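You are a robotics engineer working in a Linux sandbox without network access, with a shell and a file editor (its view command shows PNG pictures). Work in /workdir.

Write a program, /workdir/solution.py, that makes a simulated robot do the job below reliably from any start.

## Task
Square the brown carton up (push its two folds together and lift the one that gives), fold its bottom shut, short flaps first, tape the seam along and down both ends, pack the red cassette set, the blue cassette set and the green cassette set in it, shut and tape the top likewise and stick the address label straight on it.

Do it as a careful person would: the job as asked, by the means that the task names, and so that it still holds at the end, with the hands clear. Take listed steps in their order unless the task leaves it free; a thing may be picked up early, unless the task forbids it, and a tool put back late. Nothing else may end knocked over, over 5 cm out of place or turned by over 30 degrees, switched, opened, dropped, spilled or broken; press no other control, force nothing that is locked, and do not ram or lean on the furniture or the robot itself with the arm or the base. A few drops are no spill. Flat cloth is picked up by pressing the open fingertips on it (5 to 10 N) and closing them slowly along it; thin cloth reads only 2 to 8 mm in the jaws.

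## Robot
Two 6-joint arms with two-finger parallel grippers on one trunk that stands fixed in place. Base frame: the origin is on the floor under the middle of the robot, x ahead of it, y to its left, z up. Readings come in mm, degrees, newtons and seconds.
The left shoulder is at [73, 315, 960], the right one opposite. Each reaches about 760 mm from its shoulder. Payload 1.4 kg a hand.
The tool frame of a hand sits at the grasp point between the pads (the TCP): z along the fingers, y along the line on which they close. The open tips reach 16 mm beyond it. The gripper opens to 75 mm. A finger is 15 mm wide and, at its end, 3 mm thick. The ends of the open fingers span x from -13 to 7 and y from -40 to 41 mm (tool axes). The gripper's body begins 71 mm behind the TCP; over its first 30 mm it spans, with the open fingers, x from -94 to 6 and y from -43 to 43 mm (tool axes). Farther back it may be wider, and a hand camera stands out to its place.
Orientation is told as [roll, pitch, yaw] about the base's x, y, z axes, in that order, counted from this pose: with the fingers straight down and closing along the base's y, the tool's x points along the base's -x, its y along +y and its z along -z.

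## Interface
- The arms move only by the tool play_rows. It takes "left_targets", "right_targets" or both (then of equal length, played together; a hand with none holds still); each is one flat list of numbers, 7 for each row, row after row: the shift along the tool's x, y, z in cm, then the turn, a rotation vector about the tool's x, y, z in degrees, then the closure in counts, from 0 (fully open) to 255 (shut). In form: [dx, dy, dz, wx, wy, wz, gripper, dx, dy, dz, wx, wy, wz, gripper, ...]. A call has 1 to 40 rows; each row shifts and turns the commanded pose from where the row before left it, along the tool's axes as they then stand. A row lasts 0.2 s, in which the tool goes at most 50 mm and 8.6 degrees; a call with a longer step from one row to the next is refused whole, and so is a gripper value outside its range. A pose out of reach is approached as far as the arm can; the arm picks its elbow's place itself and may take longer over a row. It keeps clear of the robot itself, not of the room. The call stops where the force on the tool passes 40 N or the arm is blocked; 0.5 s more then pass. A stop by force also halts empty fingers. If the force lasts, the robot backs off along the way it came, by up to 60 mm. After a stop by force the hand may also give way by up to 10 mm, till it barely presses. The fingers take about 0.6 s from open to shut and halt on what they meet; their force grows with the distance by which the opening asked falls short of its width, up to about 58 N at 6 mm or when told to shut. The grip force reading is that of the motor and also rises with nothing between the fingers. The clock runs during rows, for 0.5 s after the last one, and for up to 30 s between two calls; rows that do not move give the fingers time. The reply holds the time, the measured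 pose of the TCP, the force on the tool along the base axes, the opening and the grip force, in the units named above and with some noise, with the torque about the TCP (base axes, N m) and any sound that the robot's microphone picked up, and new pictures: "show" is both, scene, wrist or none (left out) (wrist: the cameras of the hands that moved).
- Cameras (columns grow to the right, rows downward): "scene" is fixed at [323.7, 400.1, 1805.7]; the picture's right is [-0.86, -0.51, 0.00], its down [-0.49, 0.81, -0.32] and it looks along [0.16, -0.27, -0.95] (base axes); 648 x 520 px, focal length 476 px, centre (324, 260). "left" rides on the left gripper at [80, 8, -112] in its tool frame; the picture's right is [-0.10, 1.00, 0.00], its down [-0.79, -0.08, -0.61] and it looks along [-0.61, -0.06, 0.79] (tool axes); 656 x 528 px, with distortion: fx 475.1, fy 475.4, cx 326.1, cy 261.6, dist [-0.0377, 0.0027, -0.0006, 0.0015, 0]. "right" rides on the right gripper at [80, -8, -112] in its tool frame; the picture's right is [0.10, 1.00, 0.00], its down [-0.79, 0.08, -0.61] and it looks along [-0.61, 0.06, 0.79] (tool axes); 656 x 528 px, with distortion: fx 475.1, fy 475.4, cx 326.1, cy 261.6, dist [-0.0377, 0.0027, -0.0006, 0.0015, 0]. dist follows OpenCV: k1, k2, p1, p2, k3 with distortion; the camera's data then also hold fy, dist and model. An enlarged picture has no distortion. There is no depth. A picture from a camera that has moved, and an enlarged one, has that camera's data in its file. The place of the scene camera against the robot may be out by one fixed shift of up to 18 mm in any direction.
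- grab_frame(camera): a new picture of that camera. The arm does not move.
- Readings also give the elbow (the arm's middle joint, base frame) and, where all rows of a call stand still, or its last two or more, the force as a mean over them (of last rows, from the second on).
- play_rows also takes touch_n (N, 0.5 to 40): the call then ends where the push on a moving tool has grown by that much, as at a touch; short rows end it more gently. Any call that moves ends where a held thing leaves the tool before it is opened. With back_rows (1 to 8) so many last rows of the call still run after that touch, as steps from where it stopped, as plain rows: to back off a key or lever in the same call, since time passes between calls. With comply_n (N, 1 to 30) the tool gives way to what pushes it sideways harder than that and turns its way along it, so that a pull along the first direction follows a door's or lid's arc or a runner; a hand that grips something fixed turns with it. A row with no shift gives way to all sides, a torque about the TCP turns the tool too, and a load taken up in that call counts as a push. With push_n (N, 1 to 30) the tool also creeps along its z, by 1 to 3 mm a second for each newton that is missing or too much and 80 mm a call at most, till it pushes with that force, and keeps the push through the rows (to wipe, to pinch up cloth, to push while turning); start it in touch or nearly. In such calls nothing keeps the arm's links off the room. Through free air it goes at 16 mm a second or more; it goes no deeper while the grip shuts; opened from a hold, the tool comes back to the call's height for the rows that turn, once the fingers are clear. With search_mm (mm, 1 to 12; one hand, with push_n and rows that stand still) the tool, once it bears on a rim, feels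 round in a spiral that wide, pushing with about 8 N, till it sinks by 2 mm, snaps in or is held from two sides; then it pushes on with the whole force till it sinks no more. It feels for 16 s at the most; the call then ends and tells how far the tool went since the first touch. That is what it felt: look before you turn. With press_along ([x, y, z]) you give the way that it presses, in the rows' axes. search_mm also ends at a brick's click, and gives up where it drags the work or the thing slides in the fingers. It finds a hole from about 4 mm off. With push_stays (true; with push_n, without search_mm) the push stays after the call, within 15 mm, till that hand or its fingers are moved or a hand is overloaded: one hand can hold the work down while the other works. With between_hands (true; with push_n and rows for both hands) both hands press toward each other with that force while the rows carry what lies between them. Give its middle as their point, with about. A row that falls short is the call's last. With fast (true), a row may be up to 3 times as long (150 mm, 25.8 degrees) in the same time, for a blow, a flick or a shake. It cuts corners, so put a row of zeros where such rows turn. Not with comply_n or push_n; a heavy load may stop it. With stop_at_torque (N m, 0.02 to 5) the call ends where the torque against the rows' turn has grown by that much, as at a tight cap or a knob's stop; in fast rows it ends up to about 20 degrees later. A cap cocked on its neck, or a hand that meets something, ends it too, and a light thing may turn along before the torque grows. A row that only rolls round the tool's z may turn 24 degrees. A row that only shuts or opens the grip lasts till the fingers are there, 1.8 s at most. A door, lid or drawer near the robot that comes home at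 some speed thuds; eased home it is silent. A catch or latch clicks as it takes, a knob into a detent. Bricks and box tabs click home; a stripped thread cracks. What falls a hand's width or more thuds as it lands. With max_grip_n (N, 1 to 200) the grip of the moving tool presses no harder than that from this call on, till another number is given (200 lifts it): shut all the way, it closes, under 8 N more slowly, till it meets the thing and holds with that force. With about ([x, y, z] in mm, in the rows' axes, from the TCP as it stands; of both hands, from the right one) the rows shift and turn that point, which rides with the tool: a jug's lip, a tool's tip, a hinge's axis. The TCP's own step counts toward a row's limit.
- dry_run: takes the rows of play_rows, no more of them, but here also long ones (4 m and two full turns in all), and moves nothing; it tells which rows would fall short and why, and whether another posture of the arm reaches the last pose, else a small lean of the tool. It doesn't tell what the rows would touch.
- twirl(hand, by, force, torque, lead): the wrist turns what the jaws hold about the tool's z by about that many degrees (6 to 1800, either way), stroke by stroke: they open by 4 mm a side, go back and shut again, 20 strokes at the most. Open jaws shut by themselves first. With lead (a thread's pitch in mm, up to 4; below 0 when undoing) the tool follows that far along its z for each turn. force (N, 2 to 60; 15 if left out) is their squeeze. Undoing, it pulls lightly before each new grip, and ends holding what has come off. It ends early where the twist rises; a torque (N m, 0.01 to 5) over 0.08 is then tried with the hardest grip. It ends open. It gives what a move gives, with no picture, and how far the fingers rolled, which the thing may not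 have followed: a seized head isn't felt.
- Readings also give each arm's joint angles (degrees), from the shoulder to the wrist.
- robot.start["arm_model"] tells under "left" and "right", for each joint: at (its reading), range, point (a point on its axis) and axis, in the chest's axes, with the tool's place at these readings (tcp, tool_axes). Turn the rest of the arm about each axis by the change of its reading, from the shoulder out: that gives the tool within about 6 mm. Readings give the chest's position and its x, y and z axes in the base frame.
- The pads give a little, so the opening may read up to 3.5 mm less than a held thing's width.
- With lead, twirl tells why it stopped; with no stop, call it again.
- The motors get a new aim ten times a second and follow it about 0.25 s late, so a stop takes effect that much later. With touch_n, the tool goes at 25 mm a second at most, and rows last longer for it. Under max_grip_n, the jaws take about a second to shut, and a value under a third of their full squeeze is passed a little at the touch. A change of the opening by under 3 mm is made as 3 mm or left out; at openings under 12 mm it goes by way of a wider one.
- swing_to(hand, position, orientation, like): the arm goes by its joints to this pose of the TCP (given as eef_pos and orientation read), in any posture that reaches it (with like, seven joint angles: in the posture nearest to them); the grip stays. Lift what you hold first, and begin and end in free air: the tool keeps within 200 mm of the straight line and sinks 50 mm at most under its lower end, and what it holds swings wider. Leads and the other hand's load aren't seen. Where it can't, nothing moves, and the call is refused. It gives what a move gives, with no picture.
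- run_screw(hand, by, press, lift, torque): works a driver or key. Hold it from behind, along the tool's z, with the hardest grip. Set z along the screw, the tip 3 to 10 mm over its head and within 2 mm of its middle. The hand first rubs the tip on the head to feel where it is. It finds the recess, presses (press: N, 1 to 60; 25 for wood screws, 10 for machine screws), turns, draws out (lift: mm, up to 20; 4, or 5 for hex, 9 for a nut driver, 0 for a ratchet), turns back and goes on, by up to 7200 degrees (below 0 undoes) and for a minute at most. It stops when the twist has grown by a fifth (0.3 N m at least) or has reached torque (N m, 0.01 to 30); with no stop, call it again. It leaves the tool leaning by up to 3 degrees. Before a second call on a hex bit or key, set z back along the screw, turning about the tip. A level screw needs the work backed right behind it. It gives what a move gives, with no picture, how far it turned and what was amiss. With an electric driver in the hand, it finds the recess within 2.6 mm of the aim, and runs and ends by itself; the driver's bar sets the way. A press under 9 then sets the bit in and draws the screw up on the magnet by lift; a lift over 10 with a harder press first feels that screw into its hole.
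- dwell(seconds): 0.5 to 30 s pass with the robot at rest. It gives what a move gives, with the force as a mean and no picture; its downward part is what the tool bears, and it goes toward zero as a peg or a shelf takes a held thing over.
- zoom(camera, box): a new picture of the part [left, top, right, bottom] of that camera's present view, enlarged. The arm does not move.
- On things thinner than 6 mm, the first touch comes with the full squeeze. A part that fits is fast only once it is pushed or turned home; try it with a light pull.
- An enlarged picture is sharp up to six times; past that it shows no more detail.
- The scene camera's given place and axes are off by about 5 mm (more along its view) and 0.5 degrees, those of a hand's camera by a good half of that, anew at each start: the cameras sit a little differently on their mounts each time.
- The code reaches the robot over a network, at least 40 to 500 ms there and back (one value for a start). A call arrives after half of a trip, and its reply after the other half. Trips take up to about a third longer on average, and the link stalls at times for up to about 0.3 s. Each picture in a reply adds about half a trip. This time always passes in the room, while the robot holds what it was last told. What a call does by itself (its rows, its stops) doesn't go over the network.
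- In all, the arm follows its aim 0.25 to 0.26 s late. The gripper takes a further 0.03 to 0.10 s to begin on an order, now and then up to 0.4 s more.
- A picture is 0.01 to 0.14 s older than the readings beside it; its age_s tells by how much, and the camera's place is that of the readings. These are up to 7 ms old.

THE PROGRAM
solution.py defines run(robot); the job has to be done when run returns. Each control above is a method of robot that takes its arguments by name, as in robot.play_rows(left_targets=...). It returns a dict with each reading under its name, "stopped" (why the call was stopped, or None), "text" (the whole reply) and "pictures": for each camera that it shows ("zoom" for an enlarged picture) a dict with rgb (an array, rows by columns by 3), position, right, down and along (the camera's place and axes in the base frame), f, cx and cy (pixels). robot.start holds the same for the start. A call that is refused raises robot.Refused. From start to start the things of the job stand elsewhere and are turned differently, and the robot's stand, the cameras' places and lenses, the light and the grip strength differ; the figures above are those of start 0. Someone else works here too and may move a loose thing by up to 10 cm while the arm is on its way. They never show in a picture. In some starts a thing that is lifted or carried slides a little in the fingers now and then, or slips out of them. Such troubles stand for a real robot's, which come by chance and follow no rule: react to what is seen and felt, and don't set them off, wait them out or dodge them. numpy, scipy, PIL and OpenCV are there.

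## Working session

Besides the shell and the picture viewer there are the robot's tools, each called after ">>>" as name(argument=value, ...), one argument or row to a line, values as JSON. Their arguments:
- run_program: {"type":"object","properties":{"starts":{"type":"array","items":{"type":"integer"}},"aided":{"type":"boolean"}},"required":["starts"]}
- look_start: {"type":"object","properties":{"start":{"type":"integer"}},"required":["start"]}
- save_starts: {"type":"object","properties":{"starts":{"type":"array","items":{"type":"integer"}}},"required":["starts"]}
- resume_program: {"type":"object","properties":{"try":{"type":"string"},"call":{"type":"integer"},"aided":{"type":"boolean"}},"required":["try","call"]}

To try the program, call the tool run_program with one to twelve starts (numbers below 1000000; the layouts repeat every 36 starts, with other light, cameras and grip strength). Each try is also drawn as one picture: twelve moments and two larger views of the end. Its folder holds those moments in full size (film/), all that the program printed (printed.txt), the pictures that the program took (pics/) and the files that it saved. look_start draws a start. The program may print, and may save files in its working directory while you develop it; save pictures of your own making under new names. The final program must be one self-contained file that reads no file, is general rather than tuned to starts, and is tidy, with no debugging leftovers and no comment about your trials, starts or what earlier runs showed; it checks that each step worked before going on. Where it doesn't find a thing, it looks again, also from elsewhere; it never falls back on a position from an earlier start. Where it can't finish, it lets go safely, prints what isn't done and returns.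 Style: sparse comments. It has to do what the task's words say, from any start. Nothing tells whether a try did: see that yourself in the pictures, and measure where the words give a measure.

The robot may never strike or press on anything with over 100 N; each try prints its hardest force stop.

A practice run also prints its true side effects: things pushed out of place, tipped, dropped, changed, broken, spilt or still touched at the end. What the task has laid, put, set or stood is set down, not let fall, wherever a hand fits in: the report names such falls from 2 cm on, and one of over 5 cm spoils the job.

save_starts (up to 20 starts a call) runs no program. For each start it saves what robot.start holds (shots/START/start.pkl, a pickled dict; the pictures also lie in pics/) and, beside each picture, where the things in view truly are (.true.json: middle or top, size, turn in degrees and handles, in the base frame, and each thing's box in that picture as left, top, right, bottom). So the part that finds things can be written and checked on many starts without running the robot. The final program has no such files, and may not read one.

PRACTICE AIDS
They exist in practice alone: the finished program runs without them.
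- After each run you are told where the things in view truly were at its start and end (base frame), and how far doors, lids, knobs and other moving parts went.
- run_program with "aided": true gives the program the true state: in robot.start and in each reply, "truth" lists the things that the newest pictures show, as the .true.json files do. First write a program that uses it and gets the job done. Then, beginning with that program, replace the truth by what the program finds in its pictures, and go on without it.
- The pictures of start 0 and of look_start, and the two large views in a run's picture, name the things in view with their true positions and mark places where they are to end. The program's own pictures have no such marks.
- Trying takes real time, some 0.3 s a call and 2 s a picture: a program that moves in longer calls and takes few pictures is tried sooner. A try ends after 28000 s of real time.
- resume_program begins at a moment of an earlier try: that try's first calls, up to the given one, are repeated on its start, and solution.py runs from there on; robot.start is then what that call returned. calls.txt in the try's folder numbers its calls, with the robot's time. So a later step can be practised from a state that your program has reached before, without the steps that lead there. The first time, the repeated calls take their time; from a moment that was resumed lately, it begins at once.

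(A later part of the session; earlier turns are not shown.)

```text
truly, at the start (base frame, mm): brown carton middle [391.0, 55.0, 742.0], turned -97.0 degrees; cassette set middle [516.0, 342.0, 776.0], turned -129.0 degrees; brown carton inside top [350.0, 60.0, 814.0], turned -97.0 degrees; cassette set middle [327.0, 272.0, 776.0], turned -54.0 degrees; cassette set middle [277.0, 486.0, 776.0], turned -122.0 degrees; address label middle [278.0, -269.0, 815.0], turned -93.0 degrees; brown carton back bottom flap middle [292.0, -74.0, 750.0], turned to 0.0 degrees (shut 90.0, open 0.0); brown carton back wall middle [375.0, -84.0, 750.0], turned to 178.0 degrees (shut 90.0, open 0.0); brown carton front bottom flap middle [308.0, 65.0, 742.0], turned to 0.0 degrees (shut 90.0, open 0.0); brown carton left bottom flap middle [316.0, 95.0, 748.0], turned to 0.0 degrees (shut 90.0, open 0.0); brown carton left wall middle [395.0, 85.0, 748.0], turned to 2.0 degrees (shut 90.0, open 0.0); brown carton back top flap middle [458.0, -94.0, 750.0], turned to 0.0 degrees (shut 90.0, open 0.0); label feeder middle [304.0, -271.0, 777.0], turned -93.0 degrees; brown carton front top flap middle [475.0, 45.0, 742.0], turned to 0.0 degrees (shut 90.0, open 0.0); brown carton left top flap middle [474.0, 76.0, 748.0], turned to 0.0 degrees (shut 90.0, open 0.0); red tape gun middle [484.0, -347.0, 769.0], turned -100.0 degrees
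truly, at the end (base frame, mm): brown carton middle [520.0, 64.0, 790.0], turned -46.0 degrees; address label middle [452.0, 4.0, 840.0], turned -134.0 degrees; brown carton left top flap middle [423.0, 61.0, 834.0], turned to 89.9 degrees (shut 90.0, open 0.0); brown carton back top flap middle [443.0, -12.0, 838.0], turned to 90.2 degrees (shut 90.0, open 0.0); brown carton front top flap middle [494.0, 39.0, 838.0], turned to 90.2 degrees (shut 90.0, open 0.0); brown carton left wall middle [398.0, 86.0, 790.0], turned to 89.5 degrees (shut 90.0, open 0.0); brown carton right top flap middle [515.0, -34.0, 834.0], turned to 89.9 degrees (shut 90.0, open 0.0); brown carton back wall middle [418.0, -37.0, 790.0], turned to 90.5 degrees (shut 90.0, open 0.0); brown carton front bottom flap middle [494.0, 39.0, 742.0], turned to 90.0 degrees (shut 90.0, open 0.0); brown carton right wall middle [540.0, -59.0, 790.0], turned to 89.5 degrees (shut 90.0, open 0.0); label feeder middle [304.0, -271.0, 777.0], turned -93.0 degrees; red tape gun middle [483.0, -343.0, 769.0], turned -99.0 degrees; leaflet middle [711.0, 21.0, 873.0], turned -90.0 degrees
truly, parts that move: brown carton back bottom flap turns from 90 (shut) to 0 (open) degrees: 0 at the start, -14 to 90.3 on the way, 90 at the end; brown carton back wall turns from 90 (shut) to 0 (open) degrees: 178 at the start, 61.4 to 178 on the way, 90.5 at the end; brown carton front bottom flap turns from 90 (shut) to 0 (open) degrees: 0 at the start, -0.6 to 90.3 on the way, 90 at the end; brown carton left bottom flap turns from 90 (shut) to 0 (open) degrees: 0 at the start, 0 to 96.9 on the way, 89.7 at the end; brown carton left wall turns from 90 (shut) to 0 (open) degrees: 2 at the start, 2 to 118.6 on the way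, 89.5 at the end; brown carton back top flap turns from 90 (shut) to 0 (open) degrees: 0 at the start, -2.2 to 90.3 on the way, 90.2 at the end; brown carton front top flap turns from 90 (shut) to 0 (open) degrees: 0 at the start, -0.3 to 90.3 on the way, 90.2 at the end; brown carton left top flap turns from 90 (shut) to 0 (open) degrees: 0 at the start, -2.6 to 99.9 on the way, 89.9 at the end
0 s: survey the table
138 s: find the things
138 s: make room
280 s: open the carton
548 s: stand it up
590 s: square it
626 s: fold the bottom shut
742 s: tape the bottom
863 s: lay the gun back
863 s: turn it over
950 s: pack it
1084 s: fold the top shut
1199 s: tape the top
1528 s: stick the label on
1661 s: lay the gun back
The carton is packed, taped and labelled.

start 175: the program ran to its end; ended at 1289 s after 674 calls; force stops 0; side effects: none; picture: runs/097_start175/film.png
truly, at the start (base frame, mm): brown carton middle [427.0, 40.0, 742.0], turned -93.0 degrees; cassette set middle [421.0, 233.0, 776.0], turned 174.0 degrees; brown carton inside top [385.0, 42.0, 813.0], turned -93.0 degrees; cassette set middle [293.0, 251.0, 776.0], turned 122.0 degrees; cassette set middle [376.0, 421.0, 776.0], turned -166.0 degrees; address label middle [280.0, -269.0, 815.0], turned -112.0 degrees; label feeder middle [304.0, -279.0, 777.0], turned -112.0 degrees; red tape gun middle [523.0, -382.0, 769.0], turned -96.0 degrees; brown carton left bottom flap middle [349.0, 75.0, 748.0], turned to 0.0 degrees (shut 90.0, open 0.0); brown carton front bottom flap middle [343.0, 45.0, 742.0], turned to 0.0 degrees (shut 90.0, open 0.0); brown carton left wall middle [428.0, 70.0, 748.0], turned to 2.0 degrees (shut 90.0, open 0.0); brown carton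 right wall middle [416.0, -130.0, 744.0], turned to 2.0 degrees (shut 90.0, open 0.0); brown carton back bottom flap middle [335.0, -95.0, 751.0], turned to 0.0 degrees (shut 90.0, open 0.0); brown carton back wall middle [418.0, -100.0, 751.0], turned to 178.0 degrees (shut 90.0, open 0.0); brown carton left top flap middle [508.0, 65.0, 748.0], turned to 0.0 degrees (shut 90.0, open 0.0); brown carton right top flap middle [496.0, -135.0, 744.0], turned to -0.0 degrees (shut 90.0, open 0.0)
truly, at the end (base frame, mm): brown carton middle [524.0, 17.0, 790.0], turned -42.0 degrees; address label middle [458.0, -53.0, 840.0], turned -132.0 degrees; brown carton left top flap middle [427.0, 8.0, 834.0], turned to 89.9 degrees (shut 90.0, open 0.0); brown carton back top flap middle [452.0, -64.0, 838.0], turned to 90.2 degrees (shut 90.0, open 0.0); brown carton front top flap middle [500.0, -10.0, 838.0], turned to 90.1 degrees (shut 90.0, open 0.0); brown carton left wall middle [401.0, 32.0, 790.0], turned to 89.6 degrees (shut 90.0, open 0.0); brown carton right top flap middle [525.0, -81.0, 834.0], turned to 89.9 degrees (shut 90.0, open 0.0); brown carton back wall middle [428.0, -90.0, 790.0], turned to 90.4 degrees (shut 90.0, open 0.0); brown carton right wall middle [552.0, -105.0, 790.0], turned to 89.6 degrees (shut 90.0, open 0.0); label feeder middle [304.0, -279.0, 777.0], turned -112.0 degrees; red tape gun middle [520.0, -391.0, 769.0], turned -94.0 degrees; leaflet middle [728.0, 103.0, 873.0], turned -87.0 degrees
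truly, parts that move: brown carton left bottom flap turns from 90 (shut) to 0 (open) degrees: 0 at the start, 0 to 99.4 on the way, 89.7 at the end; brown carton front bottom flap turns from 90 (shut) to 0 (open) degrees: 0 at the start, -0.3 to 90.3 on the way, 90 at the end; brown carton left wall turns from 90 (shut) to 0 (open) degrees: 2 at the start, 2 to 118.6 on the way, 89.6 at the end; brown carton right wall turns from 90 (shut) to 0 (open) degrees: 2 at the start, 2 to 118.6 on the way, 89.6 at the end; brown carton back bottom flap turns from 90 (shut) to 0 (open) degrees: 0 at the start, -14.9 to 90.4 on the way, 90 at the end; brown carton back wall turns from 90 (shut) to 0 (open) degrees: 178 at the start, 61.4 to 178 on the way, 90.4 at the end; brown carton left top flap turns from 90 (shut) to 0 (open) degrees: 0 at the start, -0.2 to 100.1 on the way, 89.9 at the end; brown carton right top flap turns from 90 (shut) to 0 (open) degrees: -0 at the start, -0.1 to 96.8 on the way, 89.9 at the end
0 s: survey the table
153 s: find the things
153 s: make room
297 s: open the carton
431 s: stand it up
473 s: square it
510 s: fold the bottom shut
579 s: tape the bottom
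702 s: lay the gun back
702 s: turn it over
822 s: pack it
961 s: fold the top shut
1061 s: tape the top
1181 s: stick the label on
1289 s: lay the gun back
The carton is packed, taped and labelled.

start 176: the program ran to its end; ended at 1403 s after 736 calls; force stops 0; side effects: none; picture: runs/097_start176/film.png
truly, at the start (base frame, mm): brown carton middle [365.0, 100.0, 742.0], turned -90.0 degrees; cassette set middle [431.0, 311.0, 776.0], turned -128.0 degrees; brown carton inside top [323.0, 100.0, 813.0], turned -90.0 degrees; cassette set middle [246.0, 271.0, 776.0], turned -126.0 degrees; cassette set middle [374.0, 481.0, 776.0], turned 114.0 degrees; address label middle [305.0, -280.0, 815.0], turned -90.0 degrees; brown carton back bottom flap middle [281.0, -40.0, 751.0], turned to 0.0 degrees (shut 90.0, open 0.0); brown carton back wall middle [365.0, -40.0, 751.0], turned to 178.0 degrees (shut 90.0, open 0.0); brown carton front bottom flap middle [281.0, 100.0, 742.0], turned to 0.0 degrees (shut 90.0, open 0.0); brown carton left bottom flap middle [285.0, 130.0, 748.0], turned to 0.0 degrees (shut 90.0, open 0.0); brown carton left wall middle [365.0, 130.0, 748.0], turned to 2.0 degrees (shut 90.0, open 0.0); brown carton back top flap middle [449.0, -40.0, 751.0], turned to 0.0 degrees (shut 90.0, open 0.0); brown carton front top flap middle [449.0, 100.0, 742.0], turned to 0.0 degrees (shut 90.0, open 0.0); brown carton left top flap middle [445.0, 130.0, 748.0], turned to 0.0 degrees (shut 90.0, open 0.0); label feeder middle [331.0, -280.0, 777.0], turned -90.0 degrees; red tape gun middle [507.0, -304.0, 769.0], turned -85.0 degrees
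truly, at the end (base frame, mm): brown carton middle [528.0, 62.0, 790.0], turned -32.0 degrees; address label middle [480.0, -25.0, 840.0], turned -121.0 degrees; brown carton left top flap middle [435.0, 35.0, 834.0], turned to 89.9 degrees (shut 90.0, open 0.0); brown carton front top flap middle [509.0, 31.0, 838.0], turned to 90.1 degrees (shut 90.0, open 0.0); brown carton back top flap middle [474.0, -32.0, 838.0], turned to 90.2 degrees (shut 90.0, open 0.0); brown carton left wall middle [405.0, 53.0, 790.0], turned to 88.6 degrees (shut 90.0, open 0.0); brown carton right top flap middle [547.0, -36.0, 834.0], turned to 89.9 degrees (shut 90.0, open 0.0); brown carton back wall middle [455.0, -62.0, 790.0], turned to 91.4 degrees (shut 90.0, open 0.0); brown carton front bottom flap middle [509.0, 31.0, 742.0], turned to 90.0 degrees (shut 90.0, open 0.0); brown carton right wall middle [578.0, -54.0, 790.0], turned to 88.6 degrees (shut 90.0, open 0.0); label feeder middle [331.0, -280.0, 777.0], turned -90.0 degrees; red tape gun middle [502.0, -300.0, 769.0], turned -85.0 degrees; leaflet middle [749.0, 30.0, 873.0], turned -90.0 degrees
truly, parts that move: brown carton back bottom flap turns from 90 (shut) to 0 (open) degrees: 0 at the start, -14.7 to 90.4 on the way, 90 at the end; brown carton back wall turns from 90 (shut) to 0 (open) degrees: 178 at the start, 59.6 to 178 on the way, 91.4 at the end; brown carton front bottom flap turns from 90 (shut) to 0 (open) degrees: 0 at the start, -1.1 to 90.3 on the way, 90 at the end; brown carton left bottom flap turns from 90 (shut) to 0 (open) degrees: 0 at the start, 0 to 98.3 on the way, 89.7 at the end; brown carton left wall turns from 90 (shut) to 0 (open) degrees: 2 at the start, 2 to 120.4 on the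 way, 88.6 at the end; brown carton back top flap turns from 90 (shut) to 0 (open) degrees: 0 at the start, -18.6 to 90.4 on the way, 90.2 at the end; brown carton front top flap turns from 90 (shut) to 0 (open) degrees: 0 at the start, -2.2 to 90.2 on the way, 90.1 at the end; brown carton left top flap turns from 90 (shut) to 0 (open) degrees: 0 at the start, -2.3 to 97.9 on the way, 89.9 at the end
0 s: survey the table
151 s: find the things
151 s: make room
268 s: open the carton
403 s: stand it up
444 s: square it
483 s: fold the bottom shut
554 s: tape the bottom
678 s: lay the gun back
678 s: turn it over
798 s: pack it
Trying again because the place for the green cassette set is not free.
1070 s: fold the top shut
1172 s: tape the top
1294 s: stick the label on
1402 s: lay the gun back
The carton is packed, taped and labelled.

start 177: the program ran to its end; ended at 1909 s after 910 calls; force stops 0; side effects: none; picture: runs/097_start177/film.png
truly, at the start (base frame, mm): brown carton middle [455.0, 147.0, 742.0], turned -128.0 degrees; cassette set middle [263.0, 234.0, 776.0], turned -149.0 degrees; brown carton inside top [421.0, 173.0, 813.0], turned -128.0 degrees; cassette set middle [279.0, 441.0, 776.0], turned 160.0 degrees; cassette set middle [465.0, 360.0, 776.0], turned 47.0 degrees; address label middle [252.0, -204.0, 815.0], turned -83.0 degrees; brown carton right bottom flap middle [288.0, 61.0, 744.0], turned to -0.0 degrees (shut 90.0, open 0.0); brown carton right wall middle [351.0, 12.0, 744.0], turned to 2.0 degrees (shut 90.0, open 0.0); brown carton back bottom flap middle [303.0, 87.0, 751.0], turned to 0.0 degrees (shut 90.0, open 0.0); brown carton back wall middle [369.0, 36.0, 751.0], turned to 178.0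 degrees (shut 90.0, open 0.0); brown carton right top flap middle [414.0, -36.0, 744.0], turned to -0.0 degrees (shut 90.0, open 0.0); brown carton left bottom flap middle [410.0, 220.0, 748.0], turned to 0.0 degrees (shut 90.0, open 0.0); brown carton back top flap middle [436.0, -15.0, 751.0], turned to 0.0 degrees (shut 90.0, open 0.0); label feeder middle [278.0, -201.0, 777.0], turned -83.0 degrees; brown carton front bottom flap middle [388.0, 198.0, 742.0], turned to 0.0 degrees (shut 90.0, open 0.0); brown carton left wall middle [473.0, 171.0, 748.0], turned to 2.0 degrees (shut 90.0, open 0.0)
truly, at the end (base frame, mm): brown carton middle [548.0, 33.0, 790.0], turned -36.0 degrees; address label middle [490.0, -43.0, 840.0], turned -126.0 degrees; brown carton left top flap middle [452.0, 14.0, 834.0], turned to 89.9 degrees (shut 90.0, open 0.0); brown carton front top flap middle [527.0, 4.0, 838.0], turned to 90.2 degrees (shut 90.0, open 0.0); brown carton back top flap middle [485.0, -55.0, 838.0], turned to 90.2 degrees (shut 90.0, open 0.0); brown carton left wall middle [423.0, 35.0, 790.0], turned to 89.7 degrees (shut 90.0, open 0.0); brown carton right top flap middle [559.0, -64.0, 834.0], turned to 89.9 degrees (shut 90.0, open 0.0); brown carton back wall middle [463.0, -84.0, 790.0], turned to 90.3 degrees (shut 90.0, open 0.0); brown carton right wall middle [588.0, -85.0, 790.0], turned to 89.7 degrees (shut 90.0, open 0.0); label feeder middle [301.0, -197.0, 777.0], turned -86.0 degrees; red tape gun middle [538.0, -327.0, 769.0], turned -84.0 degrees; leaflet middle [789.0, 19.0, 873.0], turned -91.0 degrees
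truly, parts that move: brown carton right bottom flap turns from 90 (shut) to 0 (open) degrees: -0 at the start, -1.5 to 101.1 on the way, 89.7 at the end; brown carton right wall turns from 90 (shut) to 0 (open) degrees: 2 at the start, 2 to 119.9 on the way, 89.7 at the end; brown carton back bottom flap turns from 90 (shut) to 0 (open) degrees: 0 at the start, -14 to 90.3 on the way, 90 at the end; brown carton back wall turns from 90 (shut) to 0 (open) degrees: 178 at the start, 60.1 to 178 on the way, 90.3 at the end; brown carton right top flap turns from 90 (shut) to 0 (open) degrees: -0 at the start, -0.1 to 94.3 on the way, 89.9 at the end; brown carton left bottom flap turns from 90 (shut) to 0 (open) degrees: 0 at the start, -0.2 to 92.8 on the way, 89.7 at the end; brown carton back top flap turns from 90 (shut) to 0 (open) degrees: 0 at the start, -0.6 to 90.3 on the way, 90.2 at the end; brown carton front bottom flap turns from 90 (shut) to 0 (open) degrees: 0 at the start, -0.1 to 90.3 on the way, 90 at the end
0 s: survey the table
186 s: find the things
186 s: make room
340 s: open the carton
713 s: stand it up
764 s: square it
809 s: fold the bottom shut
888 s: tape the bottom
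1031 s: lay the gun back
1031 s: turn it over
1202 s: pack it
1362 s: fold the top shut
1476 s: tape the top
1614 s: stick the label on
1907 s: lay the gun back
The carton is packed, taped and labelled.

start 178: the program ran to its end; ended at 1500 s after 742 calls; force stops 0; side effects: none; picture: runs/097_start178/film.png
truly, at the start (base frame, mm): brown carton middle [444.0, 56.0, 742.0], turned -14.0 degrees; cassette set middle [444.0, 229.0, 776.0], turned 174.0 degrees; brown carton inside top [434.0, 15.0, 813.0], turned -14.0 degrees; cassette set middle [340.0, 294.0, 776.0], turned -6.0 degrees; cassette set middle [403.0, 457.0, 776.0], turned -63.0 degrees; address label middle [359.0, -277.0, 815.0], turned -63.0 degrees; brown carton left bottom flap middle [395.0, -14.0, 748.0], turned to 0.0 degrees (shut 90.0, open 0.0); brown carton front bottom flap middle [424.0, -26.0, 742.0], turned to 0.0 degrees (shut 90.0, open 0.0); brown carton left wall middle [415.0, 63.0, 748.0], turned to 2.0 degrees (shut 90.0, open 0.0); label feeder middle [382.0, -265.0, 777.0], turned -63.0 degrees; brown carton left top flap middle [435.0, 141.0, 748.0], turned to 0.0 degrees (shut 90.0, open 0.0); brown carton front top flap middle [465.0, 137.0, 742.0], turned to 0.0 degrees (shut 90.0, open 0.0); brown carton back bottom flap middle [559.0, -60.0, 751.0], turned to 0.0 degrees (shut 90.0, open 0.0); brown carton back wall middle [580.0, 21.0, 751.0], turned to 178.0 degrees (shut 90.0, open 0.0); brown carton back top flap middle [601.0, 102.0, 751.0], turned to 0.0 degrees (shut 90.0, open 0.0)
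truly, at the end (base frame, mm): brown carton middle [472.0, -8.0, 790.0], turned 170.0 degrees; address label middle [474.0, 41.0, 840.0], turned -99.0 degrees; brown carton right top flap middle [417.0, 76.0, 834.0], turned to 89.8 degrees (shut 90.0, open 0.0); brown carton back top flap middle [486.0, 100.0, 838.0], turned to 90.2 degrees (shut 90.0, open 0.0); brown carton front top flap middle [479.0, 27.0, 838.0], turned to 90.2 degrees (shut 90.0, open 0.0); brown carton right wall middle [382.0, 81.0, 790.0], turned to 87.7 degrees (shut 90.0, open 0.0); brown carton back wall middle [492.0, 135.0, 790.0], turned to 92.3 degrees (shut 90.0, open 0.0); brown carton left top flap middle [547.0, 51.0, 834.0], turned to 89.8 degrees (shut 90.0, open 0.0); brown carton right bottom flap middle [417.0, 76.0, 745.0], turned to 89.7 degrees (shut 90.0, open 0.0); brown carton left wall middle [583.0, 46.0, 790.0], turned to 87.7 degrees (shut 90.0, open 0.0); label feeder middle [382.0, -265.0, 777.0], turned -63.0 degrees
truly, parts that move: brown carton left bottom flap turns from 90 (shut) to 0 (open) degrees: 0 at the start, -1.5 to 100.8 on the way, 89.7 at the end; brown carton front bottom flap turns from 90 (shut) to 0 (open) degrees: 0 at the start, -0.1 to 90.4 on the way, 90 at the end; brown carton left wall turns from 90 (shut) to 0 (open) degrees: 2 at the start, 2 to 119.7 on the way, 87.7 at the end; brown carton left top flap turns from 90 (shut) to 0 (open) degrees: 0 at the start, -1.3 to 100.6 on the way, 89.8 at the end; brown carton front top flap turns from 90 (shut) to 0 (open) degrees: 0 at the start, -0.6 to 90.4 on the way, 90.2 at the end; brown carton back bottom flap turns from 90 (shut) to 0 (open) degrees: 0 at the start, -12.3 to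 90.3 on the way, 90 at the end; brown carton back wall turns from 90 (shut) to 0 (open) degrees: 178 at the start, 60.3 to 178 on the way, 92.3 at the end; brown carton back top flap turns from 90 (shut) to 0 (open) degrees: 0 at the start, -0.8 to 90.3 on the way, 90.2 at the end
0 s: survey the table
161 s: find the things
161 s: make room
383 s: open the carton
530 s: stand it up
577 s: square it
618 s: fold the bottom shut
690 s: tape the bottom
817 s: lay the gun back
817 s: turn it over
955 s: pack it
1105 s: fold the top shut
1221 s: tape the top
1345 s: stick the label on
1499 s: lay the gun back
The carton is packed, taped and labelled.

start 179: the program ran to its end; ended at 1413 s after 728 calls; force stops 0; side effects: none; picture: runs/097_start179/film.png
truly, at the start (base frame, mm): brown carton middle [371.0, 56.0, 742.0], turned -90.0 degrees; cassette set middle [326.0, 248.0, 776.0], turned -93.0 degrees; brown carton inside top [329.0, 55.0, 813.0], turned -90.0 degrees; cassette set middle [468.0, 240.0, 776.0], turned -71.0 degrees; cassette set middle [369.0, 408.0, 776.0], turned 114.0 degrees; address label middle [328.0, -306.0, 815.0], turned -94.0 degrees; brown carton back bottom flap middle [288.0, -85.0, 751.0], turned to 0.0 degrees (shut 90.0, open 0.0); brown carton back wall middle [372.0, -84.0, 751.0], turned to 178.0 degrees (shut 90.0, open 0.0); brown carton front bottom flap middle [287.0, 55.0, 742.0], turned to 0.0 degrees (shut 90.0, open 0.0); brown carton left bottom flap middle [291.0, 85.0, 748.0], turned to 0.0 degrees (shut 90.0, open 0.0); brown carton left wall middle [371.0, 86.0, 748.0], turned to 2.0 degrees (shut 90.0, open 0.0); brown carton back top flap middle [455.0, -84.0, 751.0], turned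 to 0.0 degrees (shut 90.0, open 0.0); brown carton front top flap middle [455.0, 56.0, 742.0], turned to 0.0 degrees (shut 90.0, open 0.0); brown carton left top flap middle [451.0, 86.0, 748.0], turned to 0.0 degrees (shut 90.0, open 0.0); label feeder middle [354.0, -308.0, 777.0], turned -94.0 degrees
truly, at the end (base frame, mm): brown carton middle [545.0, 8.0, 790.0], turned -41.0 degrees; address label middle [483.0, -66.0, 840.0], turned -130.0 degrees; brown carton left top flap middle [448.0, -3.0, 834.0], turned to 89.9 degrees (shut 90.0, open 0.0); brown carton back top flap middle [474.0, -74.0, 838.0], turned to 90.2 degrees (shut 90.0, open 0.0); brown carton front top flap middle [522.0, -19.0, 838.0], turned to 90.2 degrees (shut 90.0, open 0.0); brown carton left wall middle [421.0, 20.0, 790.0], turned to 89.8 degrees (shut 90.0, open 0.0); brown carton right top flap middle [548.0, -90.0, 834.0], turned to 89.9 degrees (shut 90.0, open 0.0); brown carton back wall middle [451.0, -101.0, 790.0], turned to 90.2 degrees (shut 90.0, open 0.0); brown carton right wall middle [574.0, -114.0, 790.0], turned to 89.8 degrees (shut 90.0, open 0.0); label feeder middle [354.0, -308.0, 777.0], turned -94.0 degrees; leaflet middle [764.0, -85.0, 873.0], turned -89.0 degrees; red tape gun middle [560.0, -355.0, 769.0], turned -87.0 degrees
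truly, parts that move: brown carton back bottom flap turns from 90 (shut) to 0 (open) degrees: 0 at the start, -14.4 to 90.3 on the way, 90 at the end; brown carton back wall turns from 90 (shut) to 0 (open) degrees: 178 at the start, 61.7 to 178 on the way, 90.2 at the end; brown carton front bottom flap turns from 90 (shut) to 0 (open) degrees: 0 at the start, -1.5 to 90.3 on the way, 90 at the end; brown carton left bottom flap turns from 90 (shut) to 0 (open) degrees: 0 at the start, 0 to 98.9 on the way, 89.7 at the end; brown carton left wall turns from 90 (shut) to 0 (open) degrees: 2 at the start, 2 to 118.3 on the way, 89.8 at the end; brown carton back top flap turns from 90 (shut) to 0 (open) degrees: 0 at the start, -0.2 to 90.3 on the way, 90.2 at the end; brown carton front top flap turns from 90 (shut) to 0 (open) degrees: 0 at the start, -0.5 to 90.3 on the way, 90.2 at the end; brown carton left top flap turns from 90 (shut) to 0 (open) degrees: 0 at the start, 0 to 101 on the way, 89.9 at the end
0 s: survey the table
152 s: find the things
152 s: make room
372 s: open the carton
522 s: stand it up
566 s: square it
603 s: fold the bottom shut
675 s: tape the bottom
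804 s: lay the gun back
804 s: turn it over
929 s: pack it
1072 s: fold the top shut
1173 s: tape the top
1300 s: stick the label on
1412 s: lay the gun back
The carton is packed, taped and labelled.
```

```bash
cd /workdir; ls runs/097_start172 runs/097_start173; ls runs/097_start173/pics | tail -50 | tr '\n' ' '; tail -60 runs/097_start173/calls.txt | cut -c1-150
```

```text
runs/097_start172:
calls.txt
film
film.png
pics
printed.txt
solution.py

runs/097_start173:
calls.txt
film
film.png
pics
printed.txt
solution.py
544_right.json 544_right.png 545_zoom.json 545_zoom.png 546_zoom.json 546_zoom.png 547_zoom.json 547_zoom.png 551_left.json 551_left.png 553_right.json 553_right.png 554_zoom.json 554_zoom.png 561_left.json 561_left.png 563_right.json 563_right.png 564_zoom.json 564_zoom.png 569_left.json 569_left.png 571_right.json 571_right.png 572_zoom.json 572_zoom.png 579_left.json 579_left.png 581_right.json 581_right.png 582_zoom.json 582_zoom.png 586_left.json 586_left.png 588_right.json 588_right.png 589_zoom.json 589_zoom.png 593_left.json 593_left.png 595_right.json 595_right.png 596_zoom.json 596_zoom.png 601_left.json 601_left.png 603_right.json 603_right.png 604_zoom.json 604_zoom.png 495 1028.1 s zoom
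496 1036.8 s play_rows
497 1041.4 s play_rows
498 1042.6 s dwell
499 1042.8 s grab_frame
500 1044.2 s dwell
501 1044.4 s grab_frame
502 1044.7 s zoom
503 1049.5 s play_rows
504 1051.2 s play_rows
505 1053.1 s play_rows
506 1056.6 s play_rows
507 1059.6 s play_rows
508 1060.8 s dwell
509 1061.0 s grab_frame
510 1062.3 s dwell
511 1062.5 s grab_frame
512 1062.8 s zoom
513 1067.5 s play_rows
514 1072.1 s play_rows
515 1073.3 s dwell
516 1073.6 s grab_frame
517 1074.9 s dwell
518 1075.1 s grab_frame
519 1075.4 s zoom
520 1080.2 s play_rows
521 1082.0 s play_rows
522 1084.3 s play_rows
523 1087.5 s play_rows
524 1090.9 s play_rows
525 1092.1 s dwell
526 1092.3 s grab_frame
527 1093.6 s dwell
528 1093.7 s grab_frame
529 1094.0 s zoom
530 1102.8 s play_rows
531 1107.0 s play_rows
532 1108.2 s dwell
533 1108.3 s grab_frame
534 1109.6 s dwell
535 1109.8 s grab_frame
536 1110.2 s zoom
537 1118.1 s play_rows
538 1123.0 s play_rows
539 1124.2 s dwell
540 1124.4 s grab_frame
541 1125.7 s dwell
542 1126.1 s grab_frame
543 1126.4 s zoom
544 1133.1 s play_rows
545 1137.9 s play_rows
546 1139.1 s dwell
547 1139.4 s grab_frame
548 1140.7 s dwell
549 1140.9 s grab_frame
550 1141.2 s zoom
551 1145.9 s play_rows
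552 1146.8 s play_rows
553 1150.3 s play_rows
554 1155.9 s play_rows
```

View /workdir/runs/097_start173/film.png

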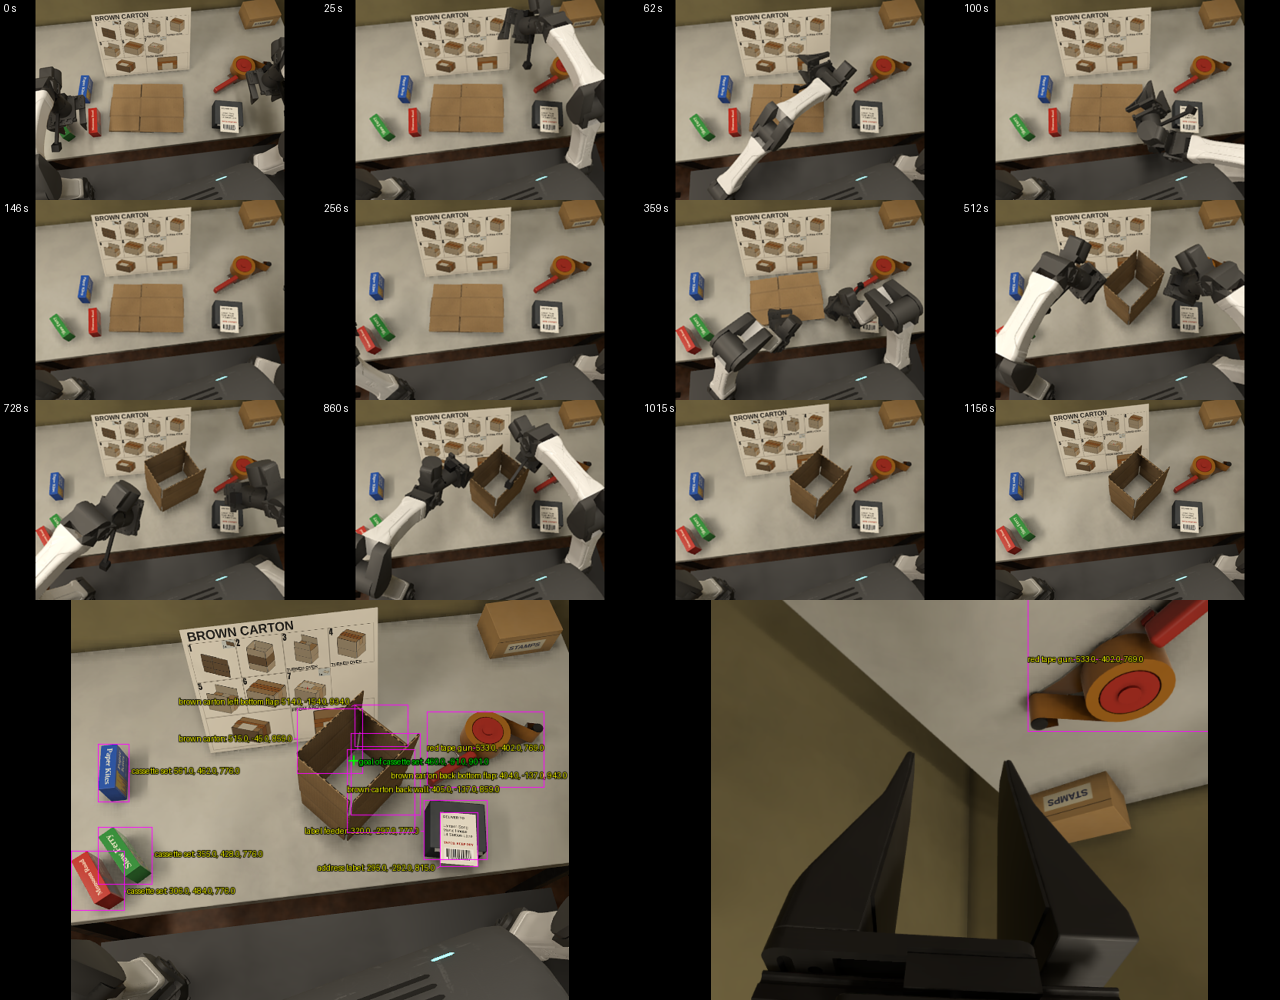

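View /workdir/runs/097_start172/film.png

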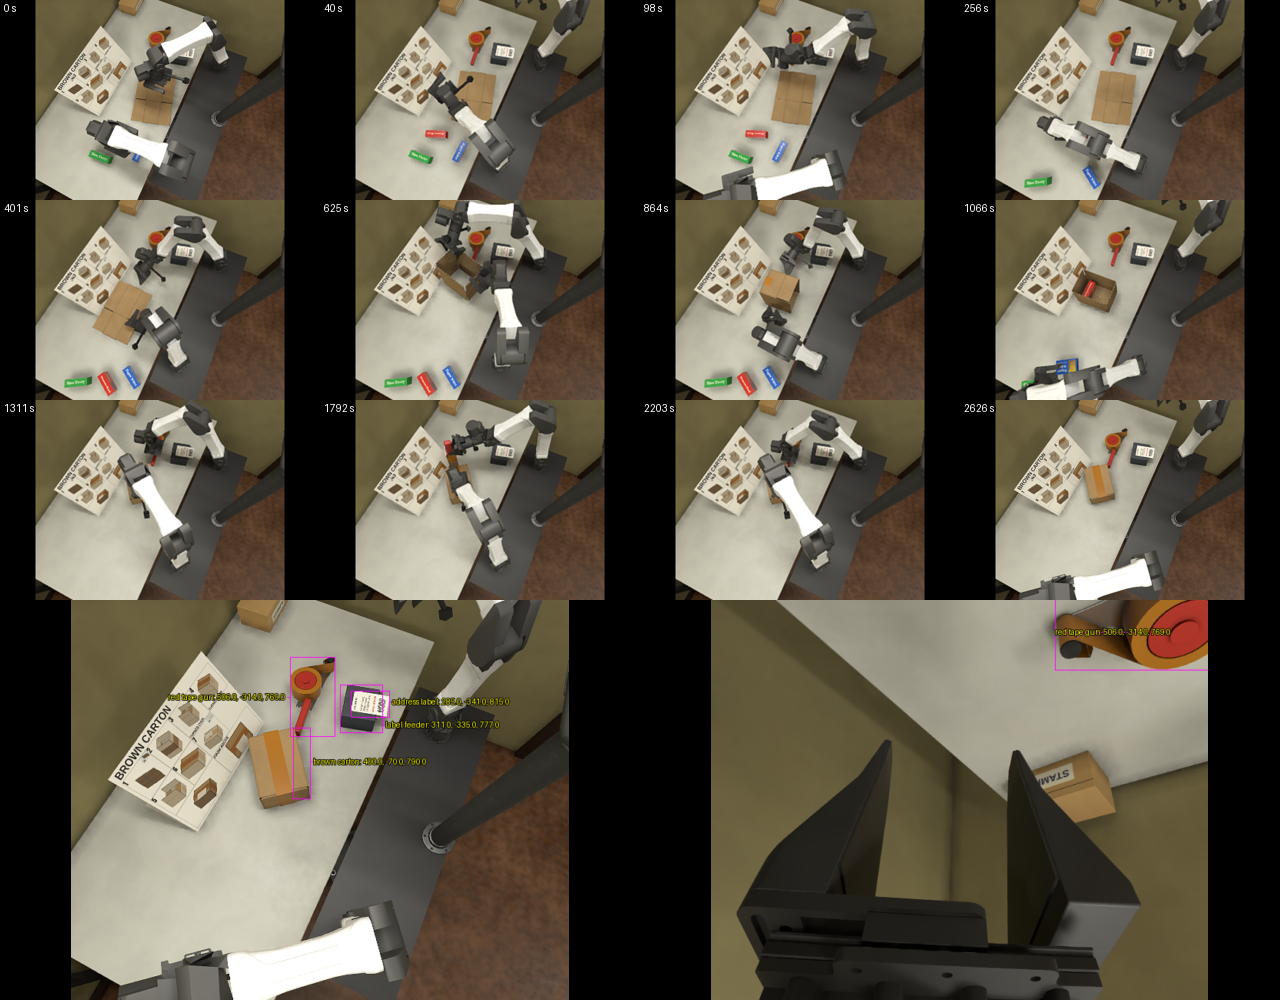

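```bash
cd /workdir && awk '$2>505 && $2<800' runs/097_start173/calls.txt | awk '{printf "%s:%s:%s ", $1,$2,$4}'; echo; cat src/shut.py; cat src/bench.py
```

```text
283:505.3:play_rows 284:507.7:play_rows 285:512.1:play_rows 286:513.3:dwell 287:513.5:grab_frame 288:514.8:dwell 289:515.0:grab_frame 290:515.3:zoom 291:518.3:play_rows 292:520.2:play_rows 293:521.5:dwell 294:521.6:grab_frame 295:523.0:dwell 296:523.1:grab_frame 297:523.5:zoom 298:525.7:play_rows 299:529.9:play_rows 300:530.8:play_rows 301:532.1:play_rows 302:533.2:play_rows 303:536.4:play_rows 304:537.9:play_rows 305:540.2:play_rows 306:543.0:play_rows 307:544.5:play_rows 308:545.8:play_rows 309:554.3:play_rows 310:559.6:play_rows 311:566.7:play_rows 312:569.8:play_rows 313:570.9:play_rows 314:572.0:play_rows 315:573.6:play_rows 316:574.7:play_rows 317:578.9:play_rows 318:580.9:play_rows 319:582.1:dwell 320:582.2:grab_frame 321:583.6:dwell 322:583.8:grab_frame 323:584.1:zoom 324:601.1:play_rows 325:604.7:play_rows 326:605.9:dwell 327:606.1:grab_frame 328:607.4:dwell 329:607.6:grab_frame 330:608.0:zoom 331:624.6:play_rows 332:628.7:play_rows 333:629.9:dwell 334:630.1:grab_frame 335:631.4:dwell 336:631.5:grab_frame 337:631.9:zoom 338:648.8:play_rows 339:651.5:play_rows 340:652.7:dwell 341:652.9:grab_frame 342:654.2:dwell 343:654.4:grab_frame 344:654.7:zoom 345:668.4:play_rows 346:669.3:play_rows 347:672.8:play_rows 348:675.8:play_rows 349:679.2:play_rows 350:680.3:play_rows 351:684.8:play_rows 352:686.0:dwell 353:686.1:grab_frame 354:687.5:dwell 355:687.7:grab_frame 356:688.0:zoom 357:705.3:play_rows 358:707.1:play_rows 359:708.3:dwell 360:708.5:grab_frame 361:709.8:dwell 362:710.0:grab_frame 363:710.4:zoom 364:727.6:play_rows 365:731.8:play_rows 366:733.0:dwell 367:733.2:grab_frame 368:734.5:dwell 369:734.7:grab_frame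 370:735.1:zoom 371:751.4:play_rows 372:752.5:play_rows 373:757.9:play_rows 374:759.1:dwell 375:759.2:grab_frame 376:760.6:dwell 377:760.8:grab_frame 378:761.1:zoom 379:772.7:zoom 380:773.2:zoom 381:784.9:play_rows 382:790.9:play_rows 383:792.1:dwell 384:792.3:grab_frame 385:792.6:zoom 386:797.1:play_rows 387:799.5:play_rows 
CREASE = 160.0, 390.0
FAR, NEAR, FIRST, SECOND = FLAPS
FAR_FINGER = vec(0, -39, 16)


def poke(box, flap, angles, radius, along):
    """Where a fingertip bears on a flap at these angles, and the force that it takes."""
    angles = np.asarray(angles, float)
    push = -box.flap_axes(flap, angles)[..., 0] * (CREASE[flap[0]] / radius * np.clip(angles / 15, 0, 1))[:, None]
    return box.on_flap(flap, angles, radius, along, 4), push


def tip_path(side, tips, forces, Rs, at=TIP):
    return [braced(side, t - R @ at, R, f, at) for t, f, R in zip(tips, forces, np.broadcast_to(Rs, (len(tips), 3, 3)))]


def tip_plan(a, side, tips, Rs, blocks, touched, width=0, at=TIP, other=False):
    Rs = repeated(Rs, len(tips)) if Rs.ndim == 3 else Rs
    ps = tips - Rs @ at
    return a.score(side, ps, Rs, width, blocks, touched, other), ps, Rs


def carton_parts(box):
    return [box.body(False)] + [box.flap(f) for f in FLAPS]


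def parts(b):
    """The things on the table, with the carton as its body and its four flaps."""
    return b.blocks('carton') + carton_parts(b.box)


def pinch(b, side, p, R):
    b.a.closure[side] = counts(36)
    b.a.reach(side, p - R[:, 2] * 60, R, parts(b))
    b.a.move(side, p, R, speed=15)
    b.a.grip(side, 0, max_grip_n=30)


def unpinch(a, side, p, R):
    a.move(side, p, R, speed=8)
    a.grip(side, 22)
    a.shift(side, -R[:, 2] * 60, speed=15)


def bearing_down(side, ps, Rs):
    return [braced(side, p, R, -Z * 2, np.zeros(3)) for p, R in zip(ps, Rs)]


def straddle_plan(a, box, blocks):
    """The open left hand leads the near short flap down; the open right hand follows on the far one and spans both."""
    length, across = box.axes.T[:2]
    lead = vec(-12, 0, 8, 15, 22, 30, 38, 45, 52, 60, 70, 80, 90, 100, 100, 100, 100)
    trail = vec(-12, 0, 9, 18, 27, 35, 42, 47, 51, 55, 58, 60, 62, 65, 76, 87, 97)
    ways = {'left': (*poke(box, NEAR, lead, np.interp(lead, (0, 60), (58, 42)), 0), frame(length * sin(54) - Z * cos(54), across), TIP),
            'right': (*poke(box, FAR, trail, 62.5, -25), rot(length, np.interp(trail, (0, 97), (35, 17))) @ frame(-Z, -length), FAR_FINGER)}
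    around = blocks + [box.flap(f) for f in LONG]
    score = min(tip_plan(a, s, tips, np.broadcast_to(Rs, (1, len(tips), 3, 3)), around, [], 75, at)[0][0] for s, (tips, _, Rs, at) in ways.items())
    return score, {s: tip_path(s, *way) for s, way in ways.items()}


def first_plan(a, box, blocks):
    """The best way for the left hand to pinch the first long flap's near end and fold it: score, positions, axes and the flap's angles.

    Low over the table the wrist has more room if the fingers dip against the flap, which a light carton bears less well."""
    box, t = box.but(folds=(95, 95, *box.folds[2:])), np.linspace(0, 1, 13)
    dip, along, radius, lean, last = np.array(list(itertools.product((0, 6, 12), (82, 88, 93), (56, 46), (70, 76), (75, 70))), float).T[..., None]
    angles = min(box.folds[2], 40) + (last - min(box.folds[2], 40)) * t
    ps, Rs = box.on_flap(FIRST, angles, radius, along), box.flap_axes(FIRST, angles) @ rot(X, 180 - lean) @ rot(Z, -90) @ rot(X, dip * t)
    around, near = blocks + [box.flap(SECOND)], [box.body(False)] + [box.flap(f) for f in SHORT]
    score = np.minimum(a.score('left', ps[:, ::3], Rs[:, ::3], 6, around, near, False), a.score('left', *approach(ps, Rs), 36, around + near, other=False))
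    awkward = (75 - last) / 4 + (along > 90) * 1.5 + dip * (0.15 if box.under.min() > 45 else 0.5)
    return best_path((np.minimum(score, 7) - awkward[:, 0], ps, Rs, angles))


def second_plan(a, box, blocks, angles, left):
    """The path on which the shut right hand pushes the second long flap, as near the left hand's poses as leaves room, and its forces."""
    leans, options = hands(bearing(box.axes[:, 1]) + vec(0, 15, 30), (30, 42), (0, 30)), []
    balls = arm_balls('left', inverse('left', *left)[0], 6)
    for along in (-60, -52, -44):
        tips, forces = poke(box, SECOND, angles, 60, along)
        score, ps, Rs = tip_plan(a, 'right', tips, leans, blocks, [box.flap(SECOND, angles), box.body(False)])
        apart = gap_between(arm_balls('right', inverse('right', ps, Rs)[0], 0), balls).min(-1)
        options.append((*best_path((np.minimum(np.minimum(score, apart), 9), Rs)), tips, forces))
    score, axes, tips, forces = max(options, key=lambda option: option[0])
    note('second', score, (tips[0] - box.middle) @ box.axes, axes[0].T @ box.axes)
    return tips, forces, axes


def fold_short(b):
    """Pushes both short flaps flat; the right hand stays on them."""
    a, box = b.a, b.box
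    length = box.axes[:, 0]
    score, paths = straddle_plan(a, box, b.blocks('carton'))
    note('straddle', score, paths['left'][0][1].T @ box.axes)
    a.travel_both({s: shifted(s, path[0], path[0][1][:, 2] * -50) for s, path in paths.items()}, (75, 75), parts(b))
    if b.box_moved():
        return False
    a.play({s: glide(a.aim[s], path[0], 15) for s, path in paths.items()})
    a.work(paths)
    for _ in range(4):
        off = (a.point('right') - box.middle) @ length + 1
        note('right', (a.point('right') - box.middle) @ box.axes, 'left', (a.point('left') - box.middle) @ box.axes)
        if abs(off) < 2:
            break
        a.shift('right', -length * off, speed=4)
    spy(b, 'straddled')
    a.shift('left', Z * 15 - length * 15, speed=8)
    a.shift('left', Z * 10 - length * 50)
    b.set_box(box.but(folds=(97, 97, *box.folds[2:])))
    return True


def fold_long(b, straddled):
    """The left hand folds one long flap over the short ones and holds it while the right hand folds the other."""
    a, box, blocks = b.a, b.box, b.blocks('carton')
    across = box.axes[:, 1]
    score, ps, Rs, bends = first_plan(a, box, blocks)
    note('first', score, (ps[0] - box.middle) @ box.axes, Rs[0].T @ box.axes, bends[-1], 'dip', np.degrees(np.arcsin(Rs[-1][:, 2] @ box.flap_axes(FIRST, bends[-1])[:, 0])))
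    pinch(b, 'left', ps[0], Rs[0])
    path, (low, high) = bearing_down('left', ps, Rs), np.searchsorted(bends, (42, 66))
    a.play({'left': path[:low + 2]})
    if straddled:
        a.shift('right', Z * 25 - across * 3, speed=8)
        a.move('right', *shifted('right', a.aim['right'], Z * 64 - across * 27))
    a.work({'left': path[low + 2:] + path[-1:] * 35 + path[high:][::-1]})
    spy(b, 'first')
    b.set_box(box.but(folds=(85, 85, 39, box.folds[3])))
    angles = vec(-18, -8, 0, 7, 15, 22, 27, 32, 36, 41, 46, 52, 60, 69, 78, 86) + min(0, box.folds[3]) * np.linspace(1, 0, 16)
    yielding_at = np.interp(angles, (31, 51), (high, low)).round().astype(int)
    tips, forces, axes = second_plan(a, box, blocks, angles, (ps[yielding_at], Rs[yielding_at]))
    pushing = tip_path('right', tips, forces, axes)
    a.closure['right'] = 255
    a.travel('right', *pushing[0], parts(b))
    holding_back = [braced('left', ps[i], Rs[i], -Z * 2 - f * (0.85, 0.85, 0), np.zeros(3)) for i, f in zip(yielding_at, forces)]
    a.work({'right': pushing + pushing[-1:] * 15, 'left': holding_back})
    spy(b, 'second')
    a.play({'right': list(zip(tips - axes @ TIP, axes))[:3:-1], 'left': holding_back[:-4:-1] + path[low:low + 1]})
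    unpinch(a, 'left', ps[max(low - 1, 0)], Rs[max(low - 1, 0)])
    a.shift('right', Z * 40 - across * 20)


def see_flaps(b):
    b.see_box((10, 5, 1 + 3 * (b.box.under.max() < 45), 12), [b.box.but(folds=f) for f in ((85, 85, 39, 44), (85, 85, 30, 0), (55, 55, 10, 10))])


def shut(b):
    """Folds the upper end's flaps in, the short ones first, till the long ones stay leaning over them."""
    for _ in range(6):
        if b.box.folds[2:].min() > 28:
            return
        trapped = b.box.folds[2:].max() > 25
        if not trapped:
            square(b)
        elif first_plan(b.a, b.box, b.blocks('carton'))[0] < 0:
            bring_box(b, b.spot)
        if trapped or fold_short(b):
            fold_long(b, not trapped)
            b.set_box(b.box.but(folds=(85, 85, 39, 44)))
        see_flaps(b)
    raise Trouble('the flaps do not stay folded')
ORDER = ('red', 'blue', 'green')
SIGHTS = ((0, 50, 430), (25, 68, 520), (-25, 38, 480), (0, 78, 600))


class Bench:
    """The robot and what it knows of the things on the table."""

    def __init__(self, robot):
        self.a = Arms(robot)
        self.e = Eyes(self.a)
        self.things, self.packed, self.eased, self.slant = {}, [], False, 0
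        self.surveyed = self.table = self.box = self.gun = self.gun_home = self.gun_left = None
        self.label = self.label_held = self.label_laid = self.opening = self.standing = self.spot = self.turning = None

    def blocks(self, *without):
        return [TABLE_TOP] + [block for name, block in self.things.items() if not name.startswith(without)]

    def solids(self, *without):
        """What may stand between a camera and a thing."""
        return [Block(b.middle, b.axes, b.size * 0.85) for b in self.blocks(*without)[1:]]

    def set_box(self, box):
        self.box, self.things['carton'] = box, box.body()

    def set_gun(self, pose):
        self.gun = pose
        for name, middle, size in (('gun', (66, 0, 29), (178, 128, 58)), ('gun handle', (-88, -20, 25), (136, 34, 50))):
            self.things[name] = Block(vec(*pose[:2], TABLE) + rot(Z, pose[2]) @ middle, pose[2], size)

    def set_label(self, pose):
        middle = vec(*pose[:2], TABLE + 38) + 14 * heading(pose[2] + 90)
        self.label, self.things['feeder'] = pose, Block(middle, pose[2], (122, 144, 76))

    def views(self, target, sides=SIDES, sight=SIGHTS[0], size=420.0):
        turn, dip, distance = sight
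        for side in sides:
            self.e.aim(side, target, self.blocks(), bearing(target - FOOT[side]) + (10 + turn) * SIGN[side], dip, distance)
        return [self.e.hand(side) for side in sides] + [self.e.scene(target, size)]

    def search(self, name, find, target, sides=SIDES):
        """Looks toward the target from one place after another until find makes the thing out."""
        for turn, sight in enumerate(SIGHTS):
            found = find(self.views(target, sides, sight, 420 + 150 * turn))
            if found is not None:
                return found
        raise Trouble(f'the {name} is not to be seen')

    def find_box(self, views, guesses, loose):
        """The opened carton, in the likeliest of the guessed states, and how far it seems to stand over the table.

        loose tells how far its place, its turn, its shear and its flaps may be out."""
        others, found = self.solids('carton'), []
        for anywhere, guess in itertools.product((False, True), guesses):
            if found and (found[-1][0] > 0.9 or anywhere and guess is guesses[0] and max(f[0] for f in found) > 0.72):
                break
            for box in elsewhere(views, guess, others) if anywhere else [guess]:
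                model = lambda k: box.but(middle=box.middle + k[:3], axes=rot(Z, k[3]) @ box.axes, shear=box.shear + k[4], folds=box.folds + k[5:])
                sigma = np.r_[loose[0], loose[0], 3, loose[1:3], np.where(box.folds == 90, 0.1, loose[3])]
                k, support, _ = fit(lambda k: model(k).plates(), np.zeros(9), sigma, views, 'card', others, 10)
                found.append((support, model(k * (np.arange(9) != 2)), k[2]))
        support, box, lift = max(found, key=lambda f: f[0])
        note('  lift', lift, [f[0] * 100 for f in found])
        return (box, lift) if support > 0.66 else None

    def see_box(self, loose=(6, 3, 0.5, 3), guesses=()):
        """Finds the carton again, as it was last or as in one of the guesses."""
        box, lift = self.search('carton', lambda views: self.find_box(views, [self.box, *guesses], loose), self.box.middle)
        self.e.shift(-0.6 * lift * Z, [self.e.whole])
        self.set_box(box)
        spy(self, 'seen')
        return box

    def box_moved(self, sides=SIDES):
        """With hands about to touch the carton: whether it is no longer where it was seen. If so, they back off."""
        a, box = self.a, self.box
        views = [self.e.hand(s) for s in sides] + [self.e.scene(box.middle, 520)]
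        model = lambda k: box.but(middle=box.middle + k[:3], axes=rot(Z, k[3]) @ box.axes).plates()
        off, support, length = fit(model, (0, 0, 0, 0), (4, 4, 2, 1.5), views, 'card', self.solids('carton'), 10)
        note('moved?', off, support * 100, length)
        moved = length > 100 and (support < 0.5 or norm(off * (1, 1, 0, 1)) > 8)
        if moved:
            a.play({s: glide(a.aim[s], shifted(s, a.aim[s], Z * 40)) for s in sides})
        return moved

    def get_bearings(self):
        self.surveyed, marks = self.e.survey()
        self.table, self.things['leaflet'] = find_table(self.surveyed), find_leaflet(marks)

    def take_stock(self):
        views, behind = self.surveyed, self.solids('carton', 'gun', 'feeder', *ORDER)

        def found(name, find):
            for x, y in ((350, 300), (350, -300), (550, 450), (550, -450), (450, 0), (450, 0)):
                pose = find()
                if pose is not None:
                    return pose
                side = 'left' if y >= 0 else 'right'
                views.append(self.e.look(side, vec(x, y, TABLE), self.blocks() + [UNKNOWN], 0, 66, 480))
            raise Trouble(f'the {name} is not to be seen')

        flat = found('carton', lambda: find_flat(views, behind))
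        self.set_gun(found('tape gun', lambda: find_gun(views, behind)))
        self.gun_home = self.gun_left = self.gun
        sets = [found(f'{c} cassette set', lambda: find_cassette(views, c, behind, self.blocks())) for c in ORDER]
        self.e.shift(-Z * np.mean([flat[3], np.median(sets, 0)[3] - 1]), views)
        self.set_box(lying(*flat[:3]))
        self.set_label(found('label', lambda: find_label(views, self.table, behind)))
        self.things.update({c: cassette(*pose[:3]) for c, pose in zip(ORDER, sets)})
```

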